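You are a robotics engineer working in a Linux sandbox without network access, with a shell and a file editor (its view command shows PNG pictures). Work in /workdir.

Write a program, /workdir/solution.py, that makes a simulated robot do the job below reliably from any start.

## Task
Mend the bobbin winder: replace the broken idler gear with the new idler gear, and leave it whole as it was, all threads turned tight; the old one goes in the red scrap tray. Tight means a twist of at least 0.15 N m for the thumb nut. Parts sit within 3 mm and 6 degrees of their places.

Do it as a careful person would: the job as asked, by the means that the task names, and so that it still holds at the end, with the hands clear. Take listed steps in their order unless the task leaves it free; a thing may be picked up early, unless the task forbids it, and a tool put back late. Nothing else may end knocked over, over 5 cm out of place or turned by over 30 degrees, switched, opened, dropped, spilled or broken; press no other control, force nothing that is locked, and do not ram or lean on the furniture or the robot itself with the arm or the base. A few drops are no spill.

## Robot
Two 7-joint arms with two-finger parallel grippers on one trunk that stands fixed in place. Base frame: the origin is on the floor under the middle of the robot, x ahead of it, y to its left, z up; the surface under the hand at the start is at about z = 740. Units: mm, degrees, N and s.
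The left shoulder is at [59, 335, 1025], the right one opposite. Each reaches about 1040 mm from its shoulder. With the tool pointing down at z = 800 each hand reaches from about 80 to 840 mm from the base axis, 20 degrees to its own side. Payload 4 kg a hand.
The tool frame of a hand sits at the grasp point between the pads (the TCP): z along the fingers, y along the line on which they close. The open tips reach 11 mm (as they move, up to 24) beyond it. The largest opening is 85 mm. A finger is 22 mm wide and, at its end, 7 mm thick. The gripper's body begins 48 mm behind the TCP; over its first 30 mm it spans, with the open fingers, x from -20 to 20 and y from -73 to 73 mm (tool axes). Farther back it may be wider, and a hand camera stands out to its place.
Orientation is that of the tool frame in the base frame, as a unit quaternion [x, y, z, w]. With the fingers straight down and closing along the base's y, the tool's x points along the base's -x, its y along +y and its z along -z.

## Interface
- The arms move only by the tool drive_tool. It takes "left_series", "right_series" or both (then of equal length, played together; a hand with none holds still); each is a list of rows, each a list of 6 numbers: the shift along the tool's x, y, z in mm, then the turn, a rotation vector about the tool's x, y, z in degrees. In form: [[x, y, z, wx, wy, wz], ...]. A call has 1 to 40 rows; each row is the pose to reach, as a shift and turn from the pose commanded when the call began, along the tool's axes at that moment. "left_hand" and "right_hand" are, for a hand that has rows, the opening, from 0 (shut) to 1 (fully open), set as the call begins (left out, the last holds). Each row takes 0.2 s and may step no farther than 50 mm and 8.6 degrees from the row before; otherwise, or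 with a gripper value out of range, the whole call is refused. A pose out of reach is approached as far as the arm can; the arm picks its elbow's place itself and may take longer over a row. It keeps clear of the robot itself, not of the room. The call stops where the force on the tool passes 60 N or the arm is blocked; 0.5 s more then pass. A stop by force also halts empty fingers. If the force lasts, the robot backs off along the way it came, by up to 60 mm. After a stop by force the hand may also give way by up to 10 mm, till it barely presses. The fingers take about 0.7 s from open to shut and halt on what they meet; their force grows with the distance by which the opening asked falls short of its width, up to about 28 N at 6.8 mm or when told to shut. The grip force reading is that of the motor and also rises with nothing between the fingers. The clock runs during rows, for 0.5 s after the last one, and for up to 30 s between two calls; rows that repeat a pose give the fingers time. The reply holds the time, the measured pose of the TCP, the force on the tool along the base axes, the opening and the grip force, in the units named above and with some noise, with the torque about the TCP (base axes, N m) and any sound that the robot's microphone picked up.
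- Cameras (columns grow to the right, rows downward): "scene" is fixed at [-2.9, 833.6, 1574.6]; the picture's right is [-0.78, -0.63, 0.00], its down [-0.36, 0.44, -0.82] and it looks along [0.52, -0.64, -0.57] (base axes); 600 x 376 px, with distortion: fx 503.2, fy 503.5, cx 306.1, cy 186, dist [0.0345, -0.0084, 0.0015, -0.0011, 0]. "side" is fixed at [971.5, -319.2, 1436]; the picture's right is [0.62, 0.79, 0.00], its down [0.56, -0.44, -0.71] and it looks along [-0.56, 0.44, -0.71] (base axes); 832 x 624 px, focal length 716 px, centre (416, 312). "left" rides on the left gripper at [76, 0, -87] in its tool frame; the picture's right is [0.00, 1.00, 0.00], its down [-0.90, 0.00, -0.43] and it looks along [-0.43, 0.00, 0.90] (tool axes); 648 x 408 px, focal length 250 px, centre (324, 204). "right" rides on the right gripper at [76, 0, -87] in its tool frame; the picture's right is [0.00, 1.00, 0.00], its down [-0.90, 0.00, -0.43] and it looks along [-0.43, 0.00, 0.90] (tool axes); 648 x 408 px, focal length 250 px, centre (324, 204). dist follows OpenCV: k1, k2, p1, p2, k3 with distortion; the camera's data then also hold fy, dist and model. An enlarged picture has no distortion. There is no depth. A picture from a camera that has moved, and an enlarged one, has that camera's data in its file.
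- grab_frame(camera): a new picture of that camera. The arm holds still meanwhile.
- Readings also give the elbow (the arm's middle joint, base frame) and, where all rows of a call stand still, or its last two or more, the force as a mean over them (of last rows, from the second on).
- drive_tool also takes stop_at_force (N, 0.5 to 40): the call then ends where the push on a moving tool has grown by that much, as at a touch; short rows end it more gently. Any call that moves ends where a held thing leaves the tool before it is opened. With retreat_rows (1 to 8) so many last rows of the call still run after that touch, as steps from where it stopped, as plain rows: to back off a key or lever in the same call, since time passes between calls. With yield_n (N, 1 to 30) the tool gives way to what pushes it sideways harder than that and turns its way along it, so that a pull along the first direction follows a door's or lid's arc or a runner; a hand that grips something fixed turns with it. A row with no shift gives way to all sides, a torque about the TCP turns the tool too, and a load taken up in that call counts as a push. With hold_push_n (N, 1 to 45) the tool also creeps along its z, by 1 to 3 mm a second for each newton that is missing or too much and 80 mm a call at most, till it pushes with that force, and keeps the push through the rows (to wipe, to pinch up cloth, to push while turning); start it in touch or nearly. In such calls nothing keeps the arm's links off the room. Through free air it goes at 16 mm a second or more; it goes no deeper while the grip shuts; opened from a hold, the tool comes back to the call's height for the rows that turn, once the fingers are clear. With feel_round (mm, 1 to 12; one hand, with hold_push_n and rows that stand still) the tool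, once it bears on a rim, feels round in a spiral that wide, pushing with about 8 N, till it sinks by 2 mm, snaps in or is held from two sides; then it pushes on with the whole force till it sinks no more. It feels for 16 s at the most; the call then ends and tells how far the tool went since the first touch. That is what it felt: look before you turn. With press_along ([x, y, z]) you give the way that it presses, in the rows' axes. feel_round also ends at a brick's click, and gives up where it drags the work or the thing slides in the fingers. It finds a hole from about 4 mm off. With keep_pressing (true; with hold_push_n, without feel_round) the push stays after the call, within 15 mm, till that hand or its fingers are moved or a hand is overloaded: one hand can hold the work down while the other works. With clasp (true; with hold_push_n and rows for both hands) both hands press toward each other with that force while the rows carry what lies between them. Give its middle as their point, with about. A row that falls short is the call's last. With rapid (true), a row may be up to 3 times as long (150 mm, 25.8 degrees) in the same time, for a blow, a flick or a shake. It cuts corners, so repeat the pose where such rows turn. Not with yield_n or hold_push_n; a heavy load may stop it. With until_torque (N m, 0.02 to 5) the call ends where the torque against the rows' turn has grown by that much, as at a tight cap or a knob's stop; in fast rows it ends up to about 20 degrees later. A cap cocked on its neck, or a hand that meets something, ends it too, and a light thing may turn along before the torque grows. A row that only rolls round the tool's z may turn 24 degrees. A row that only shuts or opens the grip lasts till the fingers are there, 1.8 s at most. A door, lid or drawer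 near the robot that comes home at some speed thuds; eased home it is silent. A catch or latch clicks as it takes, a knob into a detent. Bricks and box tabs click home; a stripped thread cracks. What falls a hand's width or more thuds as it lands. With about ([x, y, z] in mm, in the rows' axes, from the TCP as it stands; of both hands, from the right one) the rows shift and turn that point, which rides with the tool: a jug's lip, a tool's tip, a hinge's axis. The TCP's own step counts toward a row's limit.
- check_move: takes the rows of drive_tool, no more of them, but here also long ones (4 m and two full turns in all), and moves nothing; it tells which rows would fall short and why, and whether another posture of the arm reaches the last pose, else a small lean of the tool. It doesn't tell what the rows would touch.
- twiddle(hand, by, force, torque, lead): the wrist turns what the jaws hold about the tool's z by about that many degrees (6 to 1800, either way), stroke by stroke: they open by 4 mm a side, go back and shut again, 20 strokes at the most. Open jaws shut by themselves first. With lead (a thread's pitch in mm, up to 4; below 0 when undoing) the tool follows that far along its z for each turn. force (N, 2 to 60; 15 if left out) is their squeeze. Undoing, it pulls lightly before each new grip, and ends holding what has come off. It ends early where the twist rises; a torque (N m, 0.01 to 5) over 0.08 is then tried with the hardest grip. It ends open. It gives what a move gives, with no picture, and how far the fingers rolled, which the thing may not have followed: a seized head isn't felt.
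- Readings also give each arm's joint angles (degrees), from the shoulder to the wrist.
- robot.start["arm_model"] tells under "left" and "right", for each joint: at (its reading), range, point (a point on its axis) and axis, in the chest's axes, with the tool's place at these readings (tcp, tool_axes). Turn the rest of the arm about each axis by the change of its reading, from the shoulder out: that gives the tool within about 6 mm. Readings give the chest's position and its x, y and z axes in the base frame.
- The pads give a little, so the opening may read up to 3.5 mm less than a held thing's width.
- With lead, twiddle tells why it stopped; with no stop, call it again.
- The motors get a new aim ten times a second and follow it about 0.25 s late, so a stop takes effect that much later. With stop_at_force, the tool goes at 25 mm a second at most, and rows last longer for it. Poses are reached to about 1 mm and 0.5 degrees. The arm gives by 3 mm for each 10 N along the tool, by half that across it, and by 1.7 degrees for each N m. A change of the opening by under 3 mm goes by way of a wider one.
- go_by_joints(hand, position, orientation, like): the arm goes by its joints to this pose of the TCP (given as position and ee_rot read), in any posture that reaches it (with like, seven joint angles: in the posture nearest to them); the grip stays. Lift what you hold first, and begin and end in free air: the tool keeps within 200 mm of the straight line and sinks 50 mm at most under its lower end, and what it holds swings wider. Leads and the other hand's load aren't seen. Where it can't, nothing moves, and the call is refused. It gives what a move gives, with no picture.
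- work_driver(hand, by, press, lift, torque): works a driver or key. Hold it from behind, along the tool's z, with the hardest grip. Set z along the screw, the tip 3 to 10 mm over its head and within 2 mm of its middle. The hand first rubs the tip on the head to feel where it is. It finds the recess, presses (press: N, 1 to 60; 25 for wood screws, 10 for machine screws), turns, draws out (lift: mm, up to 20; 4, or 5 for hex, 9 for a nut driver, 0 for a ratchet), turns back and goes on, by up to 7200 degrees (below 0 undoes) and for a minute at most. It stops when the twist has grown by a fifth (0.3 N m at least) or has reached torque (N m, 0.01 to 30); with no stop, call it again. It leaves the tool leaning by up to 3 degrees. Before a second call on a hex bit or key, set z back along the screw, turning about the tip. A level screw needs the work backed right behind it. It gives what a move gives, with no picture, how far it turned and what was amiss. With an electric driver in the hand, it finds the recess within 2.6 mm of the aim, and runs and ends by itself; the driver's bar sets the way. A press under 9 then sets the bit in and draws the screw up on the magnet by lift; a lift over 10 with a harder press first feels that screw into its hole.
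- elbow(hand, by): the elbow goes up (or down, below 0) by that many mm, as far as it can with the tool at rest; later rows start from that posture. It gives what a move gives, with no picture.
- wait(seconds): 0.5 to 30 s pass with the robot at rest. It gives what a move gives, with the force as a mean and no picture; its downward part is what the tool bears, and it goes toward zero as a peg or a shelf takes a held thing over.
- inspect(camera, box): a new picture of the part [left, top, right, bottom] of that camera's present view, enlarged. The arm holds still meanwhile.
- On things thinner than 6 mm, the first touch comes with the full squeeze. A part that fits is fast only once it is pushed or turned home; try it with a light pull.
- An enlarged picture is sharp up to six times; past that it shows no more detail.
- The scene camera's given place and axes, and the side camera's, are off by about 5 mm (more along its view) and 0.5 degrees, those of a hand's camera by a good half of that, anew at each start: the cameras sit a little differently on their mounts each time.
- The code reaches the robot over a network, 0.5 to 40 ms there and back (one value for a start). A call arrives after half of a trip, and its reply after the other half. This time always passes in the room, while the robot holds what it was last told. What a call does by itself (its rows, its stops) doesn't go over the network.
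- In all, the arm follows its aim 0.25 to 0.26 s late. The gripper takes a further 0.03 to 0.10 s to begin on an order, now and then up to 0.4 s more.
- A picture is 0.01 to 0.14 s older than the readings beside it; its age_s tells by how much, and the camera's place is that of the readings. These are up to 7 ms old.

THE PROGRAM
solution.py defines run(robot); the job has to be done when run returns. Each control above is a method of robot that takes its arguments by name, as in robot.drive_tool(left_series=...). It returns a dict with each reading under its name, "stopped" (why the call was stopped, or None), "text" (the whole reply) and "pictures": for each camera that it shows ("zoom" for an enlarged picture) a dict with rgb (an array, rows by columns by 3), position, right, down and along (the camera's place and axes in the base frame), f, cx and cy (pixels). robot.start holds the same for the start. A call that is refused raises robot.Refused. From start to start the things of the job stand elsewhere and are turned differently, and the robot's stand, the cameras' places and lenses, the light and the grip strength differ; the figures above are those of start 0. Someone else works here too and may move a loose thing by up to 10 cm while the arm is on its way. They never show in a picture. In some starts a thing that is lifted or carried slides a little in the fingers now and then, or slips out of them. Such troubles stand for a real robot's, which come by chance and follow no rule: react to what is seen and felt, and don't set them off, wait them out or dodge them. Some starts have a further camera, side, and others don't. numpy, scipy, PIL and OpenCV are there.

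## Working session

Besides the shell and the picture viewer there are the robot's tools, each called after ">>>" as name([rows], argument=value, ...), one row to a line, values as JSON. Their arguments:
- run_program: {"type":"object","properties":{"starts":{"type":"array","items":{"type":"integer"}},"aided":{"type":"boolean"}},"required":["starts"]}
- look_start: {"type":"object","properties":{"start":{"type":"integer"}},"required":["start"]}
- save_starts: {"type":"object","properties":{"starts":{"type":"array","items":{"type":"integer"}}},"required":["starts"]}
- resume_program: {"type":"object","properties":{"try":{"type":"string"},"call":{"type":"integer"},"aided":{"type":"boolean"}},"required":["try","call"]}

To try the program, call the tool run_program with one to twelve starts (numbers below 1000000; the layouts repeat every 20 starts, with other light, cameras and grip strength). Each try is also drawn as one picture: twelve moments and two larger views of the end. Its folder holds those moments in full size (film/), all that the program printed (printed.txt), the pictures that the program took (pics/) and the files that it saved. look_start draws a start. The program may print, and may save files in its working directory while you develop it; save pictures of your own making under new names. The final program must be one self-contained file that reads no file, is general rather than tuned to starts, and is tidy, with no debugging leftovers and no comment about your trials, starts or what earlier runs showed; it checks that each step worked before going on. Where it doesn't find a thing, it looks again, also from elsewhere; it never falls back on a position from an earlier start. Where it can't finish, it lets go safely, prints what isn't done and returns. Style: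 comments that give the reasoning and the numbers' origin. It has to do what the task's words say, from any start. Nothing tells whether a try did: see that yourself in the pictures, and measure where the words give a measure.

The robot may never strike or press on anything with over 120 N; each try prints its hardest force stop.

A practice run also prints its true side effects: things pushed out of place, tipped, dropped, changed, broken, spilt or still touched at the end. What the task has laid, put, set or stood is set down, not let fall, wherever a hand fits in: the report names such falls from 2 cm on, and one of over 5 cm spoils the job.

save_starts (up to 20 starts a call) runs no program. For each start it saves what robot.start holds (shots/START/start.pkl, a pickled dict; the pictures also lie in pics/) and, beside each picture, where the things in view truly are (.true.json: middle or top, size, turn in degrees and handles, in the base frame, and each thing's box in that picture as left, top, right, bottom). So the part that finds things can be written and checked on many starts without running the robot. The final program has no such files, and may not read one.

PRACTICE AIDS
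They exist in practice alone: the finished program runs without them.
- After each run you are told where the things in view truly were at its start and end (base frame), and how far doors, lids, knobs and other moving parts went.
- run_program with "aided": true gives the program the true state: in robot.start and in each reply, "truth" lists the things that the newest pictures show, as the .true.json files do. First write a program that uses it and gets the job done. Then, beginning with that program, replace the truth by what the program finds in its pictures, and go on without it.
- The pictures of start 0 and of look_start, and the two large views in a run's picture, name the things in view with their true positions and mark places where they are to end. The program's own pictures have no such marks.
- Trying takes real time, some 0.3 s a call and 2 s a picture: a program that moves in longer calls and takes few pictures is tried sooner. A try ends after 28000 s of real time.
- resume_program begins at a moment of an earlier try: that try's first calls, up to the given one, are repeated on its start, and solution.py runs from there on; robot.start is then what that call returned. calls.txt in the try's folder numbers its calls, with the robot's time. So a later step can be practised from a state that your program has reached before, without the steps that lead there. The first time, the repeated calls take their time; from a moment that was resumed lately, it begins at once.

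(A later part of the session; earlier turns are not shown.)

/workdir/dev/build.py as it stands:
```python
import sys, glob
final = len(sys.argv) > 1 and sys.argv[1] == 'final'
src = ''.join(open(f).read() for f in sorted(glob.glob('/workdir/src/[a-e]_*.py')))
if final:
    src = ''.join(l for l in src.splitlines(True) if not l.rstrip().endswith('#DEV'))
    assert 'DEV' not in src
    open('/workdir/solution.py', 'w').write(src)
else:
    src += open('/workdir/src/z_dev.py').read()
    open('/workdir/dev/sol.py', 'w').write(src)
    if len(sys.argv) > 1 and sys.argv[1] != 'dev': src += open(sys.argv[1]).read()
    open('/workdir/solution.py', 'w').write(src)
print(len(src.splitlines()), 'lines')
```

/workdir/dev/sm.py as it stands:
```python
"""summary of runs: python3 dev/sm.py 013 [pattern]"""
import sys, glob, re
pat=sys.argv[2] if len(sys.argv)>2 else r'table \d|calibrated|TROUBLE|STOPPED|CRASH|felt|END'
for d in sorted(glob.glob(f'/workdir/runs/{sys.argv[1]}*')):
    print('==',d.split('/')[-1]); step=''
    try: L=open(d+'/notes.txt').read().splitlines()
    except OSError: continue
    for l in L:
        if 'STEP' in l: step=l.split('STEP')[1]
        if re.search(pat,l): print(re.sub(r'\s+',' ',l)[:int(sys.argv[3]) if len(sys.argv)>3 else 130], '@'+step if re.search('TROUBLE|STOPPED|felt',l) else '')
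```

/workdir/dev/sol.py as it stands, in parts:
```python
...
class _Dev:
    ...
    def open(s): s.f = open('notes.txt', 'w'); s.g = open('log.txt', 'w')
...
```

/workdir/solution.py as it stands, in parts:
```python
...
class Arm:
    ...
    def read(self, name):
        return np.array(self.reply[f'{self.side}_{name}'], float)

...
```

View /workdir/runs/036_start312/film.png

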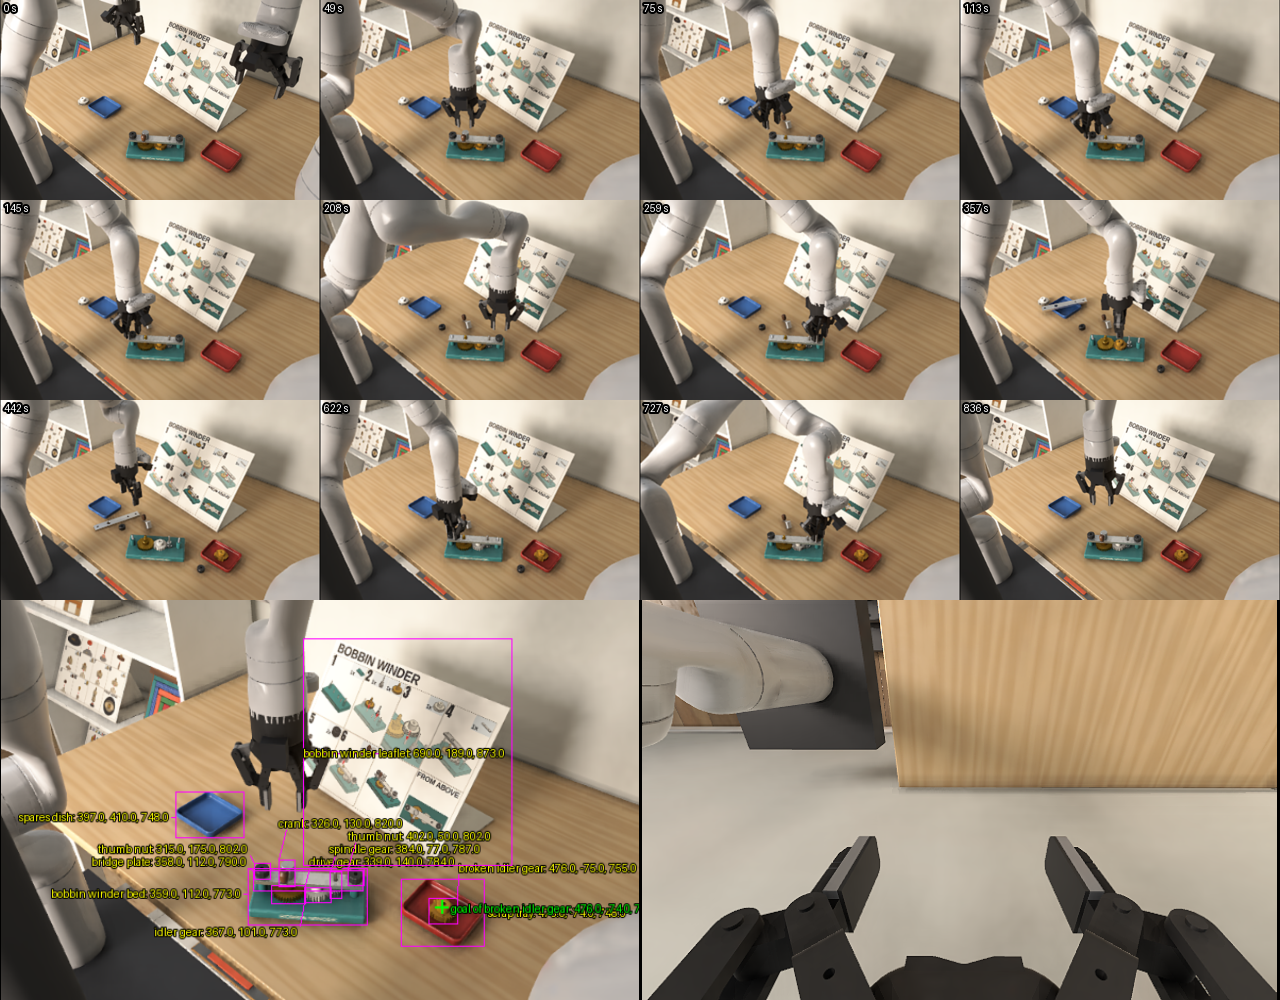

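```bash
cd /workdir; cat dev/t27.py; python3 dev/t27.py 036_start312 "winder bed" | head -40; python3 dev/sm.py 036 'spot |TROUBLE|felt' 150 | grep -v 'winder\|tray\|dish' | head -70
```

```text
import sys,json,numpy as np
run,name=sys.argv[1:3]; last=None
for l in open(run+'/log.txt'):
    r=json.loads(l)
    for t in r['r'].get('truth',[]):
        if name in t['name'] and 'centre' in t:
            c=np.r_[t['centre'][:2],t['yaw']]
            if last is not None and np.abs(c-last).max()>1.5: print(r['n'],r['call'],last,c,r['r'].get('left_position'))
            last=c
== 036_start210
11 8.9 spot new gear (478.1 300.9 740.7 | 4.1 t0.0) share 0.97 in sight 1.0 
29 31.8 spot new gear (476.6 300.2 740.4 | 4.3 t0.0) share 0.97 in sight 1.0 
== 036_start301
11 7.3 spot new gear (304.7 204.1 741.0 | 11.5 t0.0) share 0.94 in sight 1.0 
35 34.9 spot new gear (306.7 205.5 739.7 | -1.7 t0.0) share 0.95 in sight 1.0 
== 036_start302
11 8.4 spot new gear (362.0 294.7 740.0 | 9.6 t0.0) share 0.94 in sight 1.0 
26 28.4 spot new gear (357.4 295.6 740.2 | 9.8 t0.0) share 0.95 in sight 1.0 
188 325.0 TROUBLE the bridge plate has slid in the fingers @ take off the bridge plate
== 036_start304
11 22.2 spot new gear (498.8 283.7 739.3 | 8.3 t0.0) share 0.99 in sight 1.0 
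26 42.0 spot new gear (497.7 288.7 740.0 | 8.4 t0.0) share 0.98 in sight 1.0 
217 390.0 TROUBLE the new gear needs a new grip @ fit the new gear
347 601.9 felt [0.09, 1.04, -0.86] stopped in row 2 (left hand): it sank and bears again, or is held from two sides; the commanded pose is now the mea @ put the second nut back
436 757.1 TROUBLE the crank needs a new grip @ put the crank back
== 036_start312
11 21.2 spot new gear (372.5 505.2 739.0 | -0.5 t0.0) share 0.91 in sight 1.0 
32 43.7 spot new gear (369.4 507.9 740.3 | -0.8 t0.0) share 0.89 in sight 1.0 
232 414.8 TROUBLE the bridge plate has left the fingers @ put the bridge plate back
454 798.9 TROUBLE the crank needs a new grip @ put the crank back
== 036_start313
11 8.4 spot new gear (456.1 253.4 740.8 | 5.5 t0.0) share 0.92 in sight 1.0 
26 29.6 spot new gear (453.3 251.9 740.4 | 5.3 t0.0) share 0.95 in sight 1.0 
182 335.3 TROUBLE the bridge plate has left the fingers @ take off the bridge plate
213 408.7 TROUBLE the bridge plate has slid in the fingers @ take off the bridge plate
271 493.3 felt [0.22, 1.7, 0.1] stopped in row 2 (left hand): it sank and bears again, or is held from two sides; the commanded pose is now the measur @ put the bridge plate back
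== 036_start314
11 22.0 spot new gear (428.6 286.7 741.0 | 7.0 t0.0) share 0.94 in sight 1.0 
26 42.3 spot new gear (426.9 285.2 740.5 | 6.6 t0.0) share 0.96 in sight 1.0 
== 036_start315
11 21.3 spot new gear (267.1 246.2 740.6 | -0.6 t0.0) share 0.96 in sight 1.0 
26 41.6 spot new gear (266.5 246.1 740.2 | -0.6 t0.0) share 0.97 in sight 1.0 
36 59.7 TROUBLE the crank has left the fingers @ take off the crank
65 125.2 TROUBLE the crank was laid down for a better grip @ take off the crank
93 177.8 TROUBLE the crank has slid in the fingers @ take off the crank
240 449.2 TROUBLE the bridge plate has slid in the fingers @ take off the bridge plate
== 036_start316
11 23.0 spot new gear (476.0 357.9 739.7 | -0.4 t0.0) share 0.9 in sight 1.0 
26 43.7 spot new gear (476.9 356.8 740.1 | 12.2 t0.0) share 0.9 in sight 1.0 
== 036_start317
11 21.8 spot new gear (303.1 144.2 739.8 | 9.7 t0.0) share 0.95 in sight 1.0 
26 41.9 spot new gear (301.8 143.6 740.4 | -3.4 t0.0) share 0.95 in sight 1.0 
== 036_start318
11 9.0 spot new gear (434.4 100.7 740.7 | 0.2 t0.0) share 0.92 in sight 1.0 
26 30.0 spot new gear (260.7 -338.4 740.4 | -0.0 t0.0) share 0.0 in sight 0.91 
27 30.0 spot new gear (431.4 97.8 739.9 | 0.6 t0.0) share 0.97 in sight 1.0 
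== 036_start319
11 21.1 spot new gear (367.5 278.5 741.2 | -2.7 t0.0) share 0.86 in sight 1.0 
26 42.0 spot new gear (371.5 272.2 740.0 | 9.7 t0.0) share 0.98 in sight 1.0 Traceback (most recent call last):
  File "/workdir/dev/t27.py", line 3, in <module>
    for l in open(run+'/log.txt'):
             ~~~~^^^^^^^^^^^^^^^^
FileNotFoundError: [Errno 2] No such file or directory: '036_start312/log.txt'
```

```bash
cd /workdir && cat > dev/t30.py <<'EOF'
"""bed displacement per step: python3 dev/t30.py 036"""
import sys,json,glob,numpy as np
for d in sorted(glob.glob(f'/workdir/runs/{sys.argv[1]}*')):
    steps=[(int(l.split()[0]),l.split('STEP')[1].strip()) for l in open(d+'/notes.txt') if 'STEP' in l]
    P={}
    for l in open(d+'/log.txt'):
        r=json.loads(l)
        for t in r['r'].get('truth',[]):
            if 'winder bed' in t['name'] and 'centre' in t: P[r['n']]=np.r_[t['centre'][:2],t['yaw']]
    ks=sorted(P); out=[]
    for (a,name),(b,_) in zip(steps,steps[1:]+[(10**6,'')]):
        p0=P[max([k for k in ks if k<=a] or ks[:1])]; p1=P[max(k for k in ks if k<=b)]
        out.append('%4.1f'%np.hypot(*(p1-p0)[:2]))
    print(d[-3:],' '.join(out))
print([n for _,n in steps])
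EOF
python3 dev/t30.py 036; python3 dev/t27.py runs/036_start312 "winder bed"
```

```text
210  0.0  0.0  1.0  1.0  0.0  0.0  0.0  0.0  0.0  2.0  0.0  1.0  0.0
301  0.0  0.0  1.0  0.0  0.0  0.0  0.0  0.0  0.0  3.2  1.0  0.0  0.0
302  0.0  0.0  0.0  0.0  0.0  0.0  0.0  0.0  0.0  3.2  0.0  1.0  0.0
304  0.0  0.0  0.0  1.0  0.0  0.0  0.0  0.0  0.0  0.0  0.0  1.0  0.0
312  0.0  0.0  1.0  1.0  0.0  0.0  0.0  0.0  0.0  5.0  0.0  0.0  0.0
313  0.0  0.0  1.4  0.0  0.0  0.0  0.0  0.0  0.0  2.2  0.0  0.0  0.0
314  0.0  0.0  0.0  1.0  0.0  0.0  0.0  0.0  0.0  1.0  0.0  0.0  0.0
315  0.0  0.0  0.0  0.0  0.0  0.0  0.0  0.0  0.0  2.8  0.0  0.0  0.0
316  0.0  0.0  0.0  0.0  0.0  0.0  0.0  0.0  0.0  2.0  0.0  1.0  0.0
317  0.0  0.0  0.0  0.0  0.0  0.0  0.0  0.0  1.0  3.0  0.0  0.0  0.0
318  0.0  0.0  0.0  1.0  0.0  0.0  0.0  0.0  1.0  1.0  1.0  0.0  0.0
319  0.0  0.0  0.0  0.0  0.0  0.0  0.0  0.0  0.0  0.0  0.0  1.0  0.0
['find the things', 'take off the crank', 'take off the first nut', 'take off the second nut', 'take off the bridge plate', 'put the broken gear in the tray', 'fit the new gear', 'put the bridge plate back', 'put the first nut back', 'turn the first nut tight', 'put the second nut back', 'turn the second nut tight', 'put the crank back']
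```

```bash
cd /workdir && for s in 312 301; do awk '/STEP turn the first nut/{p=1} /STEP put the second nut/{p=0} p' runs/036_start$s/notes.txt | grep -v '>' | sed -e "s/('thumb nut'[^)]*)//g" | cut -c1-170 | head -60; done
```

```text
283 514.0 STEP turn the first nut tight
283 514.0   travel (317.8 171.1 870.4 | -145.4 t180.0) 1 top 870.41
285 515.4    fit 58 BED+ pic 75 (361.8 107.7 740.2 | -55.4 t0.0) score 0.97 d [0.33, -0.01, -0.0]
286 515.4    fit 59 NUT pic 76 (318.2 170.7 799.7 | -55.3 t0.0) score 0.74 d [0.2, -0.27, 5.55]
286 515.4   travel (318.0 171.0 870.4 | 169.6 t180.0) 3 top 870.41
289 520.5    settled 1 [0.37, -0.05, -0.05, 0.1, -0.12, 0.14]
290 522.6    screw 1 [317.6, 171.6, 825.1] [-0.2, 0.9, -0.6] [0.07, -0.09, 0.0] 22.4
292 526.5    screw 2 [317.3, 171.3, 825.4] [0.4, 0.2, 2.1] [0.06, -0.15, -0.03] 22.2
294 530.3    screw 3 [317.2, 171.2, 825.3] [-1.7, 0.6, 2.7] [0.07, -0.18, -0.02] 22.2
296 534.1    screw 4 [317.1, 171.3, 825.3] [-3.1, 1.4, 0.7] [0.07, -0.19, -0.02] 21.9
298 538.0    screw 5 [316.6, 170.6, 825.3] [-4.0, 0.9, 2.9] [0.07, -0.19, 0.03] 21.8
300 542.5    screw 6 [316.8, 171.2, 824.8] [-1.8, 2.0, 2.9] [0.06, -0.16, 0.0] 22.0
302 546.8    screw 7 [317.1, 171.4, 825.1] [-3.4, 1.6, 0.8] [0.05, -0.22, 0.02] 22.0
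304 550.6    screw 8 [316.6, 171.3, 825.2] [-1.3, 3.2, 3.5] [0.05, -0.13, -0.01] 22.1
306 554.8    screw 9 [316.6, 171.8, 824.5] [-3.7, 3.1, 0.2] [0.12, -0.2, 0.02] 21.8
308 559.0    screw 10 [316.8, 171.4, 825.6] [-3.8, 1.1, 3.2] [0.0, -0.09, 0.0] 22.0
310 563.3    screw 11 [316.6, 171.7, 825.6] [-2.6, 3.0, 3.3] [0.06, -0.02, 0.0] 22.0
312 567.5    screw 12 [316.4, 171.6, 825.4] [-4.4, 2.1, 3.2] [0.08, -0.13, 0.05] 22.0
314 571.9    screw 13 [316.8, 171.2, 824.3] [-2.9, 0.3, 0.5] [0.03, -0.18, 0.0] 22.0
316 575.9    screw 14 [316.9, 171.9, 825.1] [-3.6, 2.6, 0.9] [0.06, -0.17, 0.04] 21.8
318 580.3    screw 15 [316.2, 172.6, 825.0] [-2.9, 2.6, 1.3] [0.04, -0.19, 0.02] 22.3
320 584.5    screw 16 [316.6, 171.7, 824.7] [-6.0, 2.7, 0.4] [0.02, -0.16, 0.01] 22.0
322 589.0    screw 17 [316.2, 172.0, 825.3] [-6.3, 3.9, 4.5] [0.21, -0.05, 0.03] 22.0
324 593.3    screw 18 [316.3, 171.8, 825.6] [-5.8, 2.6, 3.4] [0.16, -0.04, 0.03] 22.2
326 597.8    screw 19 [316.6, 172.5, 824.8] [-5.7, 4.3, 1.3] [0.08, -0.1, 0.02] 21.9
328 602.1    screw 20 [316.1, 171.8, 825.8] [-4.9, 3.4, 4.3] [0.15, -0.05, 0.02] 21.9
330 606.5    screw 21 [316.0, 171.6, 825.3] [-7.0, 4.3, 3.6] [0.13, -0.03, 0.05] 21.9
332 610.8    screw 22 [315.7, 171.5, 824.9] [-7.5, 3.4, 4.5] [0.17, -0.03, -0.01] 21.8
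334 615.2    screw 23 [316.0, 171.5, 825.1] [-8.3, 0.5, 4.4] [0.04, -0.02, -0.01] 22.3
336 619.6    screw 24 [316.0, 171.9, 824.9] [-7.7, 2.9, 5.2] [0.06, 0.05, 0.09] 22.0
337 622.0       aim error [2.83, -0.98, -0.35]
338 623.1       aim error [1.02, 2.86, 0.44]
339 624.0    snug 165.86 0.02 22.4 [1.3, 8.0, 0.6]
339 624.0       truth [('bobbin winder bed', [359.0, 112.0, 773.0], -55.0, 0, [740.0, 806.0]), , ]
340 625.0    snug 161.94 0.03 22.4 [0.1, 8.1, 4.2]
340 625.0       truth [('bobbin winder bed', [359.0, 112.0, 773.0], -55.0, 0, [740.0, 806.0]), , ]
341 625.9    snug 157.85 0.03 22.4 [1.0, 7.3, 3.7]
341 625.9       truth [('bobbin winder bed', [359.0, 112.0, 773.0], -55.0, 0, [740.0, 806.0]), , ]
342 626.8    snug 154.35 0.07 22.4 [0.0, 8.6, 2.7]
342 626.8       truth [('bobbin winder bed', [359.0, 112.0, 773.0], -55.0, 0, [740.0, 806.0]), , ]
343 627.7    snug 150.09 0.02 22.4 [-0.3, 5.5, 4.8]
343 627.7       truth [('bobbin winder bed', [359.0, 112.0, 773.0], -55.0, 0, [740.0, 806.0]), , ]
344 628.6    snug 146.17 0.21 22.4 [-0.4, 4.2, 3.7]
344 628.6       truth [('bobbin winder bed', [359.0, 112.0, 773.0], -55.0, 0, [740.0, 806.0]), , ]
345 629.5    snug 142.44 0.3 22.4 [-0.6, 6.4, 5.6]
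345 629.5       truth [('bobbin winder bed', [359.0, 112.0, 773.0], -55.0, 0, [740.0, 806.0]), , ]
346 630.4    snug 138.16 0.36 22.4 [-2.3, 3.7, 3.3]
346 630.4       truth [('bobbin winder bed', [359.0, 112.0, 773.0], -55.0, 0, [740.0, 806.0]), , ]
347 632.6    confirm True
347 632.6       truth [('bobbin winder bed', [359.0, 112.0, 773.0], -55.0, 0, [740.0, 806.0]), , ]
347 632.6   travel (318.0 171.0 870.4 | -145.4 t180.0) 4 top 870.47
349 634.4    fit 60 BED+ pic 77 (358.9 111.4 740.2 | -55.2 t0.0) score 0.97 d [-2.9, 3.78, 0.0]
350 634.4    fit 61 NUT pic 78 (315.0 174.4 793.7 | -56.5 t0.0) score 0.76 d [0.09, -0.19, -0.46]
350 634.4   mounted thumb nut -0.46 (-76.8 -0.0 53.5 | -1.4 t0.0)
350 634.4       truth [('bobbin winder bed', [359.0, 112.0, 773.0], -55.0, 0, [740.0, 806.0]), , ]
265 425.3 STEP turn the first nut tight
265 425.3   travel (425.5 139.1 870.7 | -151.4 t180.0) 1 top 870.71
267 426.7    fit 56 BED+ pic 67 (462.6 71.5 740.5 | -61.4 t0.0) score 0.98 d [0.25, 0.03, 0.0]
268 426.7    fit 57 NUT pic 68 (425.8 138.9 800.3 | -59.8 t0.0) score 0.90 d [0.1, -0.24, 5.82]
268 426.7   travel (425.7 139.1 870.7 | 163.6 t180.0) 3 top 870.71
271 431.6    settled 1 [-0.26, -0.35, 0.48, -0.24, -0.08, 0.18]
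272 433.5    screw 1 [426.4, 139.7, 825.9] [0.0, -1.8, 2.4] [0.0, -0.14, -0.03] 22.7
274 437.4    screw 2 [426.5, 139.6, 825.3] [-1.0, 1.3, 2.2] [0.07, -0.14, 0.02] 22.4
276 441.4    screw 3 [426.1, 138.9, 824.4] [-0.7, 0.2, 2.3] [0.04, -0.08, -0.03] 22.5
278 445.6    screw 4 [426.2, 139.7, 825.4] [2.6, 1.8, 1.0] [0.04, -0.11, 0.0] 22.4
280 449.6    screw 5 [425.4, 139.2, 824.8] [-1.2, 1.2, 2.4] [0.04, -0.32, 0.0] 22.0
282 453.9    screw 6 [425.3, 139.0, 825.4] [-0.1, -1.2, 1.3] [-0.02, 0.0, 0.0] 22.1
284 457.9    screw 7 [424.3, 140.0, 824.7] [-2.0, 2.4, -0.2] [0.12, -0.23, -0.04] 22.0
286 461.8    screw 8 [424.3, 138.2, 825.3] [-4.0, -1.6, 1.0] [0.03, -0.22, 0.0] 22.0
288 466.1    screw 9 [425.0, 140.0, 824.8] [-2.6, 0.8, -0.1] [-0.01, -0.25, 0.0] 22.1
290 470.0    screw 10 [424.7, 138.7, 825.0] [-3.0, 0.7, 1.4] [0.03, -0.25, 0.01] 22.6
292 473.9    screw 11 [425.2, 139.4, 825.2] [-4.8, 1.6, 3.5] [0.01, -0.2, 0.0] 22.1
294 478.3    screw 12 [425.3, 139.6, 824.8] [-4.6, 4.7, 3.7] [0.12, -0.19, 0.05] 22.1
296 482.6    screw 13 [425.0, 139.1, 826.1] [-0.7, 0.8, 3.9] [0.01, -0.13, -0.01] 21.9
298 486.9    screw 14 [425.1, 140.0, 825.0] [-3.0, 0.5, 2.4] [0.07, -0.19, 0.03] 22.2
300 490.7    screw 15 [425.5, 140.5, 824.5] [-3.0, 3.3, 0.9] [0.15, -0.15, 0.02] 22.0
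302 495.1    screw 16 [425.3, 139.6, 825.8] [-3.7, 2.9, 2.5] [0.12, -0.11, 0.01] 21.9
304 500.9    screw 17 [425.1, 139.9, 823.5] [-3.1, 0.8, 1.0] [0.05, -0.23, 0.02] 21.8
306 505.4    screw 18 [425.0, 139.3, 825.5] [-2.9, 1.1, 2.7] [0.01, -0.23, 0.03] 21.9
308 509.8    screw 19 [425.2, 139.9, 825.3] [-3.2, 3.5, 3.6] [0.14, -0.11, -0.01] 21.9
310 514.1    screw 20 [425.4, 141.4, 824.0] [-2.4, 5.0, 3.7] [0.09, -0.18, 0.07] 22.1
312 518.4    screw 21 [425.1, 140.5, 824.9] [-3.7, 3.2, 3.5] [0.13, -0.12, -0.04] 22.0
314 522.9    screw 22 [425.1, 139.8, 826.1] [-4.3, 4.1, 5.6] [-0.05, -0.07, 0.02] 22.2
316 527.2    screw 23 [424.8, 139.4, 824.9] [-3.0, 1.9, 3.5] [-0.04, -0.18, 0.02] 21.9
318 531.7    screw 24 [424.8, 139.6, 824.6] [-2.9, 3.1, 2.5] [0.2, -0.06, 0.04] 22.2
320 535.4       aim error [1.47, 3.04, 0.06]
321 536.3    snug 159.85 0.04 22.1 [2.1, 5.2, -0.1]
321 536.3       truth [('bobbin winder bed', [462.0, 75.0, 773.0], -62.0, 0, [740.0, 806.0]), , ]
322 537.2    snug 156.1 -0.02 22.1 [0.3, 4.0, 3.4]
322 537.2       truth [('bobbin winder bed', [462.0, 75.0, 773.0], -62.0, 0, [740.0, 806.0]), , ]
323 538.1    snug 151.76 0.09 22.1 [-0.4, 2.7, 2.2]
323 538.1       truth [('bobbin winder bed', [462.0, 75.0, 773.0], -62.0, 0, [740.0, 806.0]), , ]
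324 539.0    snug 147.84 0.06 22.1 [1.4, 3.0, 3.5]
324 539.0       truth [('bobbin winder bed', [462.0, 75.0, 773.0], -62.0, 0, [740.0, 806.0]), , ]
325 540.0    snug 143.75 0.1 22.1 [0.8, 3.4, 2.3]
325 540.0       truth [('bobbin winder bed', [462.0, 75.0, 773.0], -62.0, 0, [740.0, 806.0]), , ]
326 540.9    snug 140.23 0.15 22.1 [-0.3, 3.8, 2.5]
326 540.9       truth [('bobbin winder bed', [462.0, 75.0, 773.0], -62.0, 0, [740.0, 806.0]), , ]
327 541.8    snug 136.1 0.22 22.1 [0.6, 3.2, 2.1]
327 541.8       truth [('bobbin winder bed', [462.0, 75.0, 773.0], -62.0, 0, [740.0, 806.0]), , ]
328 542.7    snug 132.35 0.19 22.1 [1.5, 2.7, 1.0]
328 542.7       truth [('bobbin winder bed', [462.0, 75.0, 773.0], -62.0, 0, [740.0, 806.0]), , ]
329 543.6    snug 128.05 0.36 22.5 [1.9, 1.3, -0.4]
329 543.6       truth [('bobbin winder bed', [462.0, 75.0, 773.0], -62.0, 0, [740.0, 806.0]), , ]
330 545.3       aim error [-1.09, -2.64, 0.29]
330 545.3    confirm True
330 545.3       truth [('bobbin winder bed', [462.0, 75.0, 773.0], -62.0, 0, [740.0, 806.0]), , ]
330 545.3   travel (425.7 139.1 870.7 | -151.4 t180.0) 5 top 870.76
332 548.2    fit 58 BED+ pic 69 (461.2 74.5 740.5 | -61.7 t0.0) score 0.99 d [-1.37, 2.94, -0.0]
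333 548.2    fit 59 NUT pic 70 (424.8 142.1 794.3 | -63.4 t0.0) score 0.85 d [0.18, -0.17, -0.16]
333 548.2   mounted thumb nut -0.16 (-76.8 0.1 53.8 | -1.7 t0.0)
333 548.2       truth [('bobbin winder bed', [462.0, 75.0, 773.0], -62.0, 0, [740.0, 806.0]), , ]
```

```bash
cd /workdir && python3 dev/build.py final && cp solution.py dev/final_v2.py && rm -rf dev/src_v2 && cp -r src dev/src_v2 && python3 -m pyflakes solution.py 2>/dev/null; grep -n -i "DEV\|truth\|open(" solution.py | head; awk 'length>120' solution.py | wc -l
cat > dev/judge.py <<'EOF'
"""list of the printed text of runs"""
import sys,glob
for d in sorted(glob.glob(f'/workdir/runs/{sys.argv[1]}*')):
    print(d.split('/')[-1], open(d+'/printed.txt').read().replace('\n',' | ')[:400])
EOF
ls runs/036_start312 | grep -v '^fit[0-9]'; df -h /workdir | tail -1
```

```text
1819 lines
0
calls.txt
film
film.png
fits.pkl
log.txt
marks01.pkl
notes.txt
pics
printed.txt
solution.py
tumbled01.jpg
tumbled01.pkl
/dev/vda        252G  4.9G   77G   7% /
```

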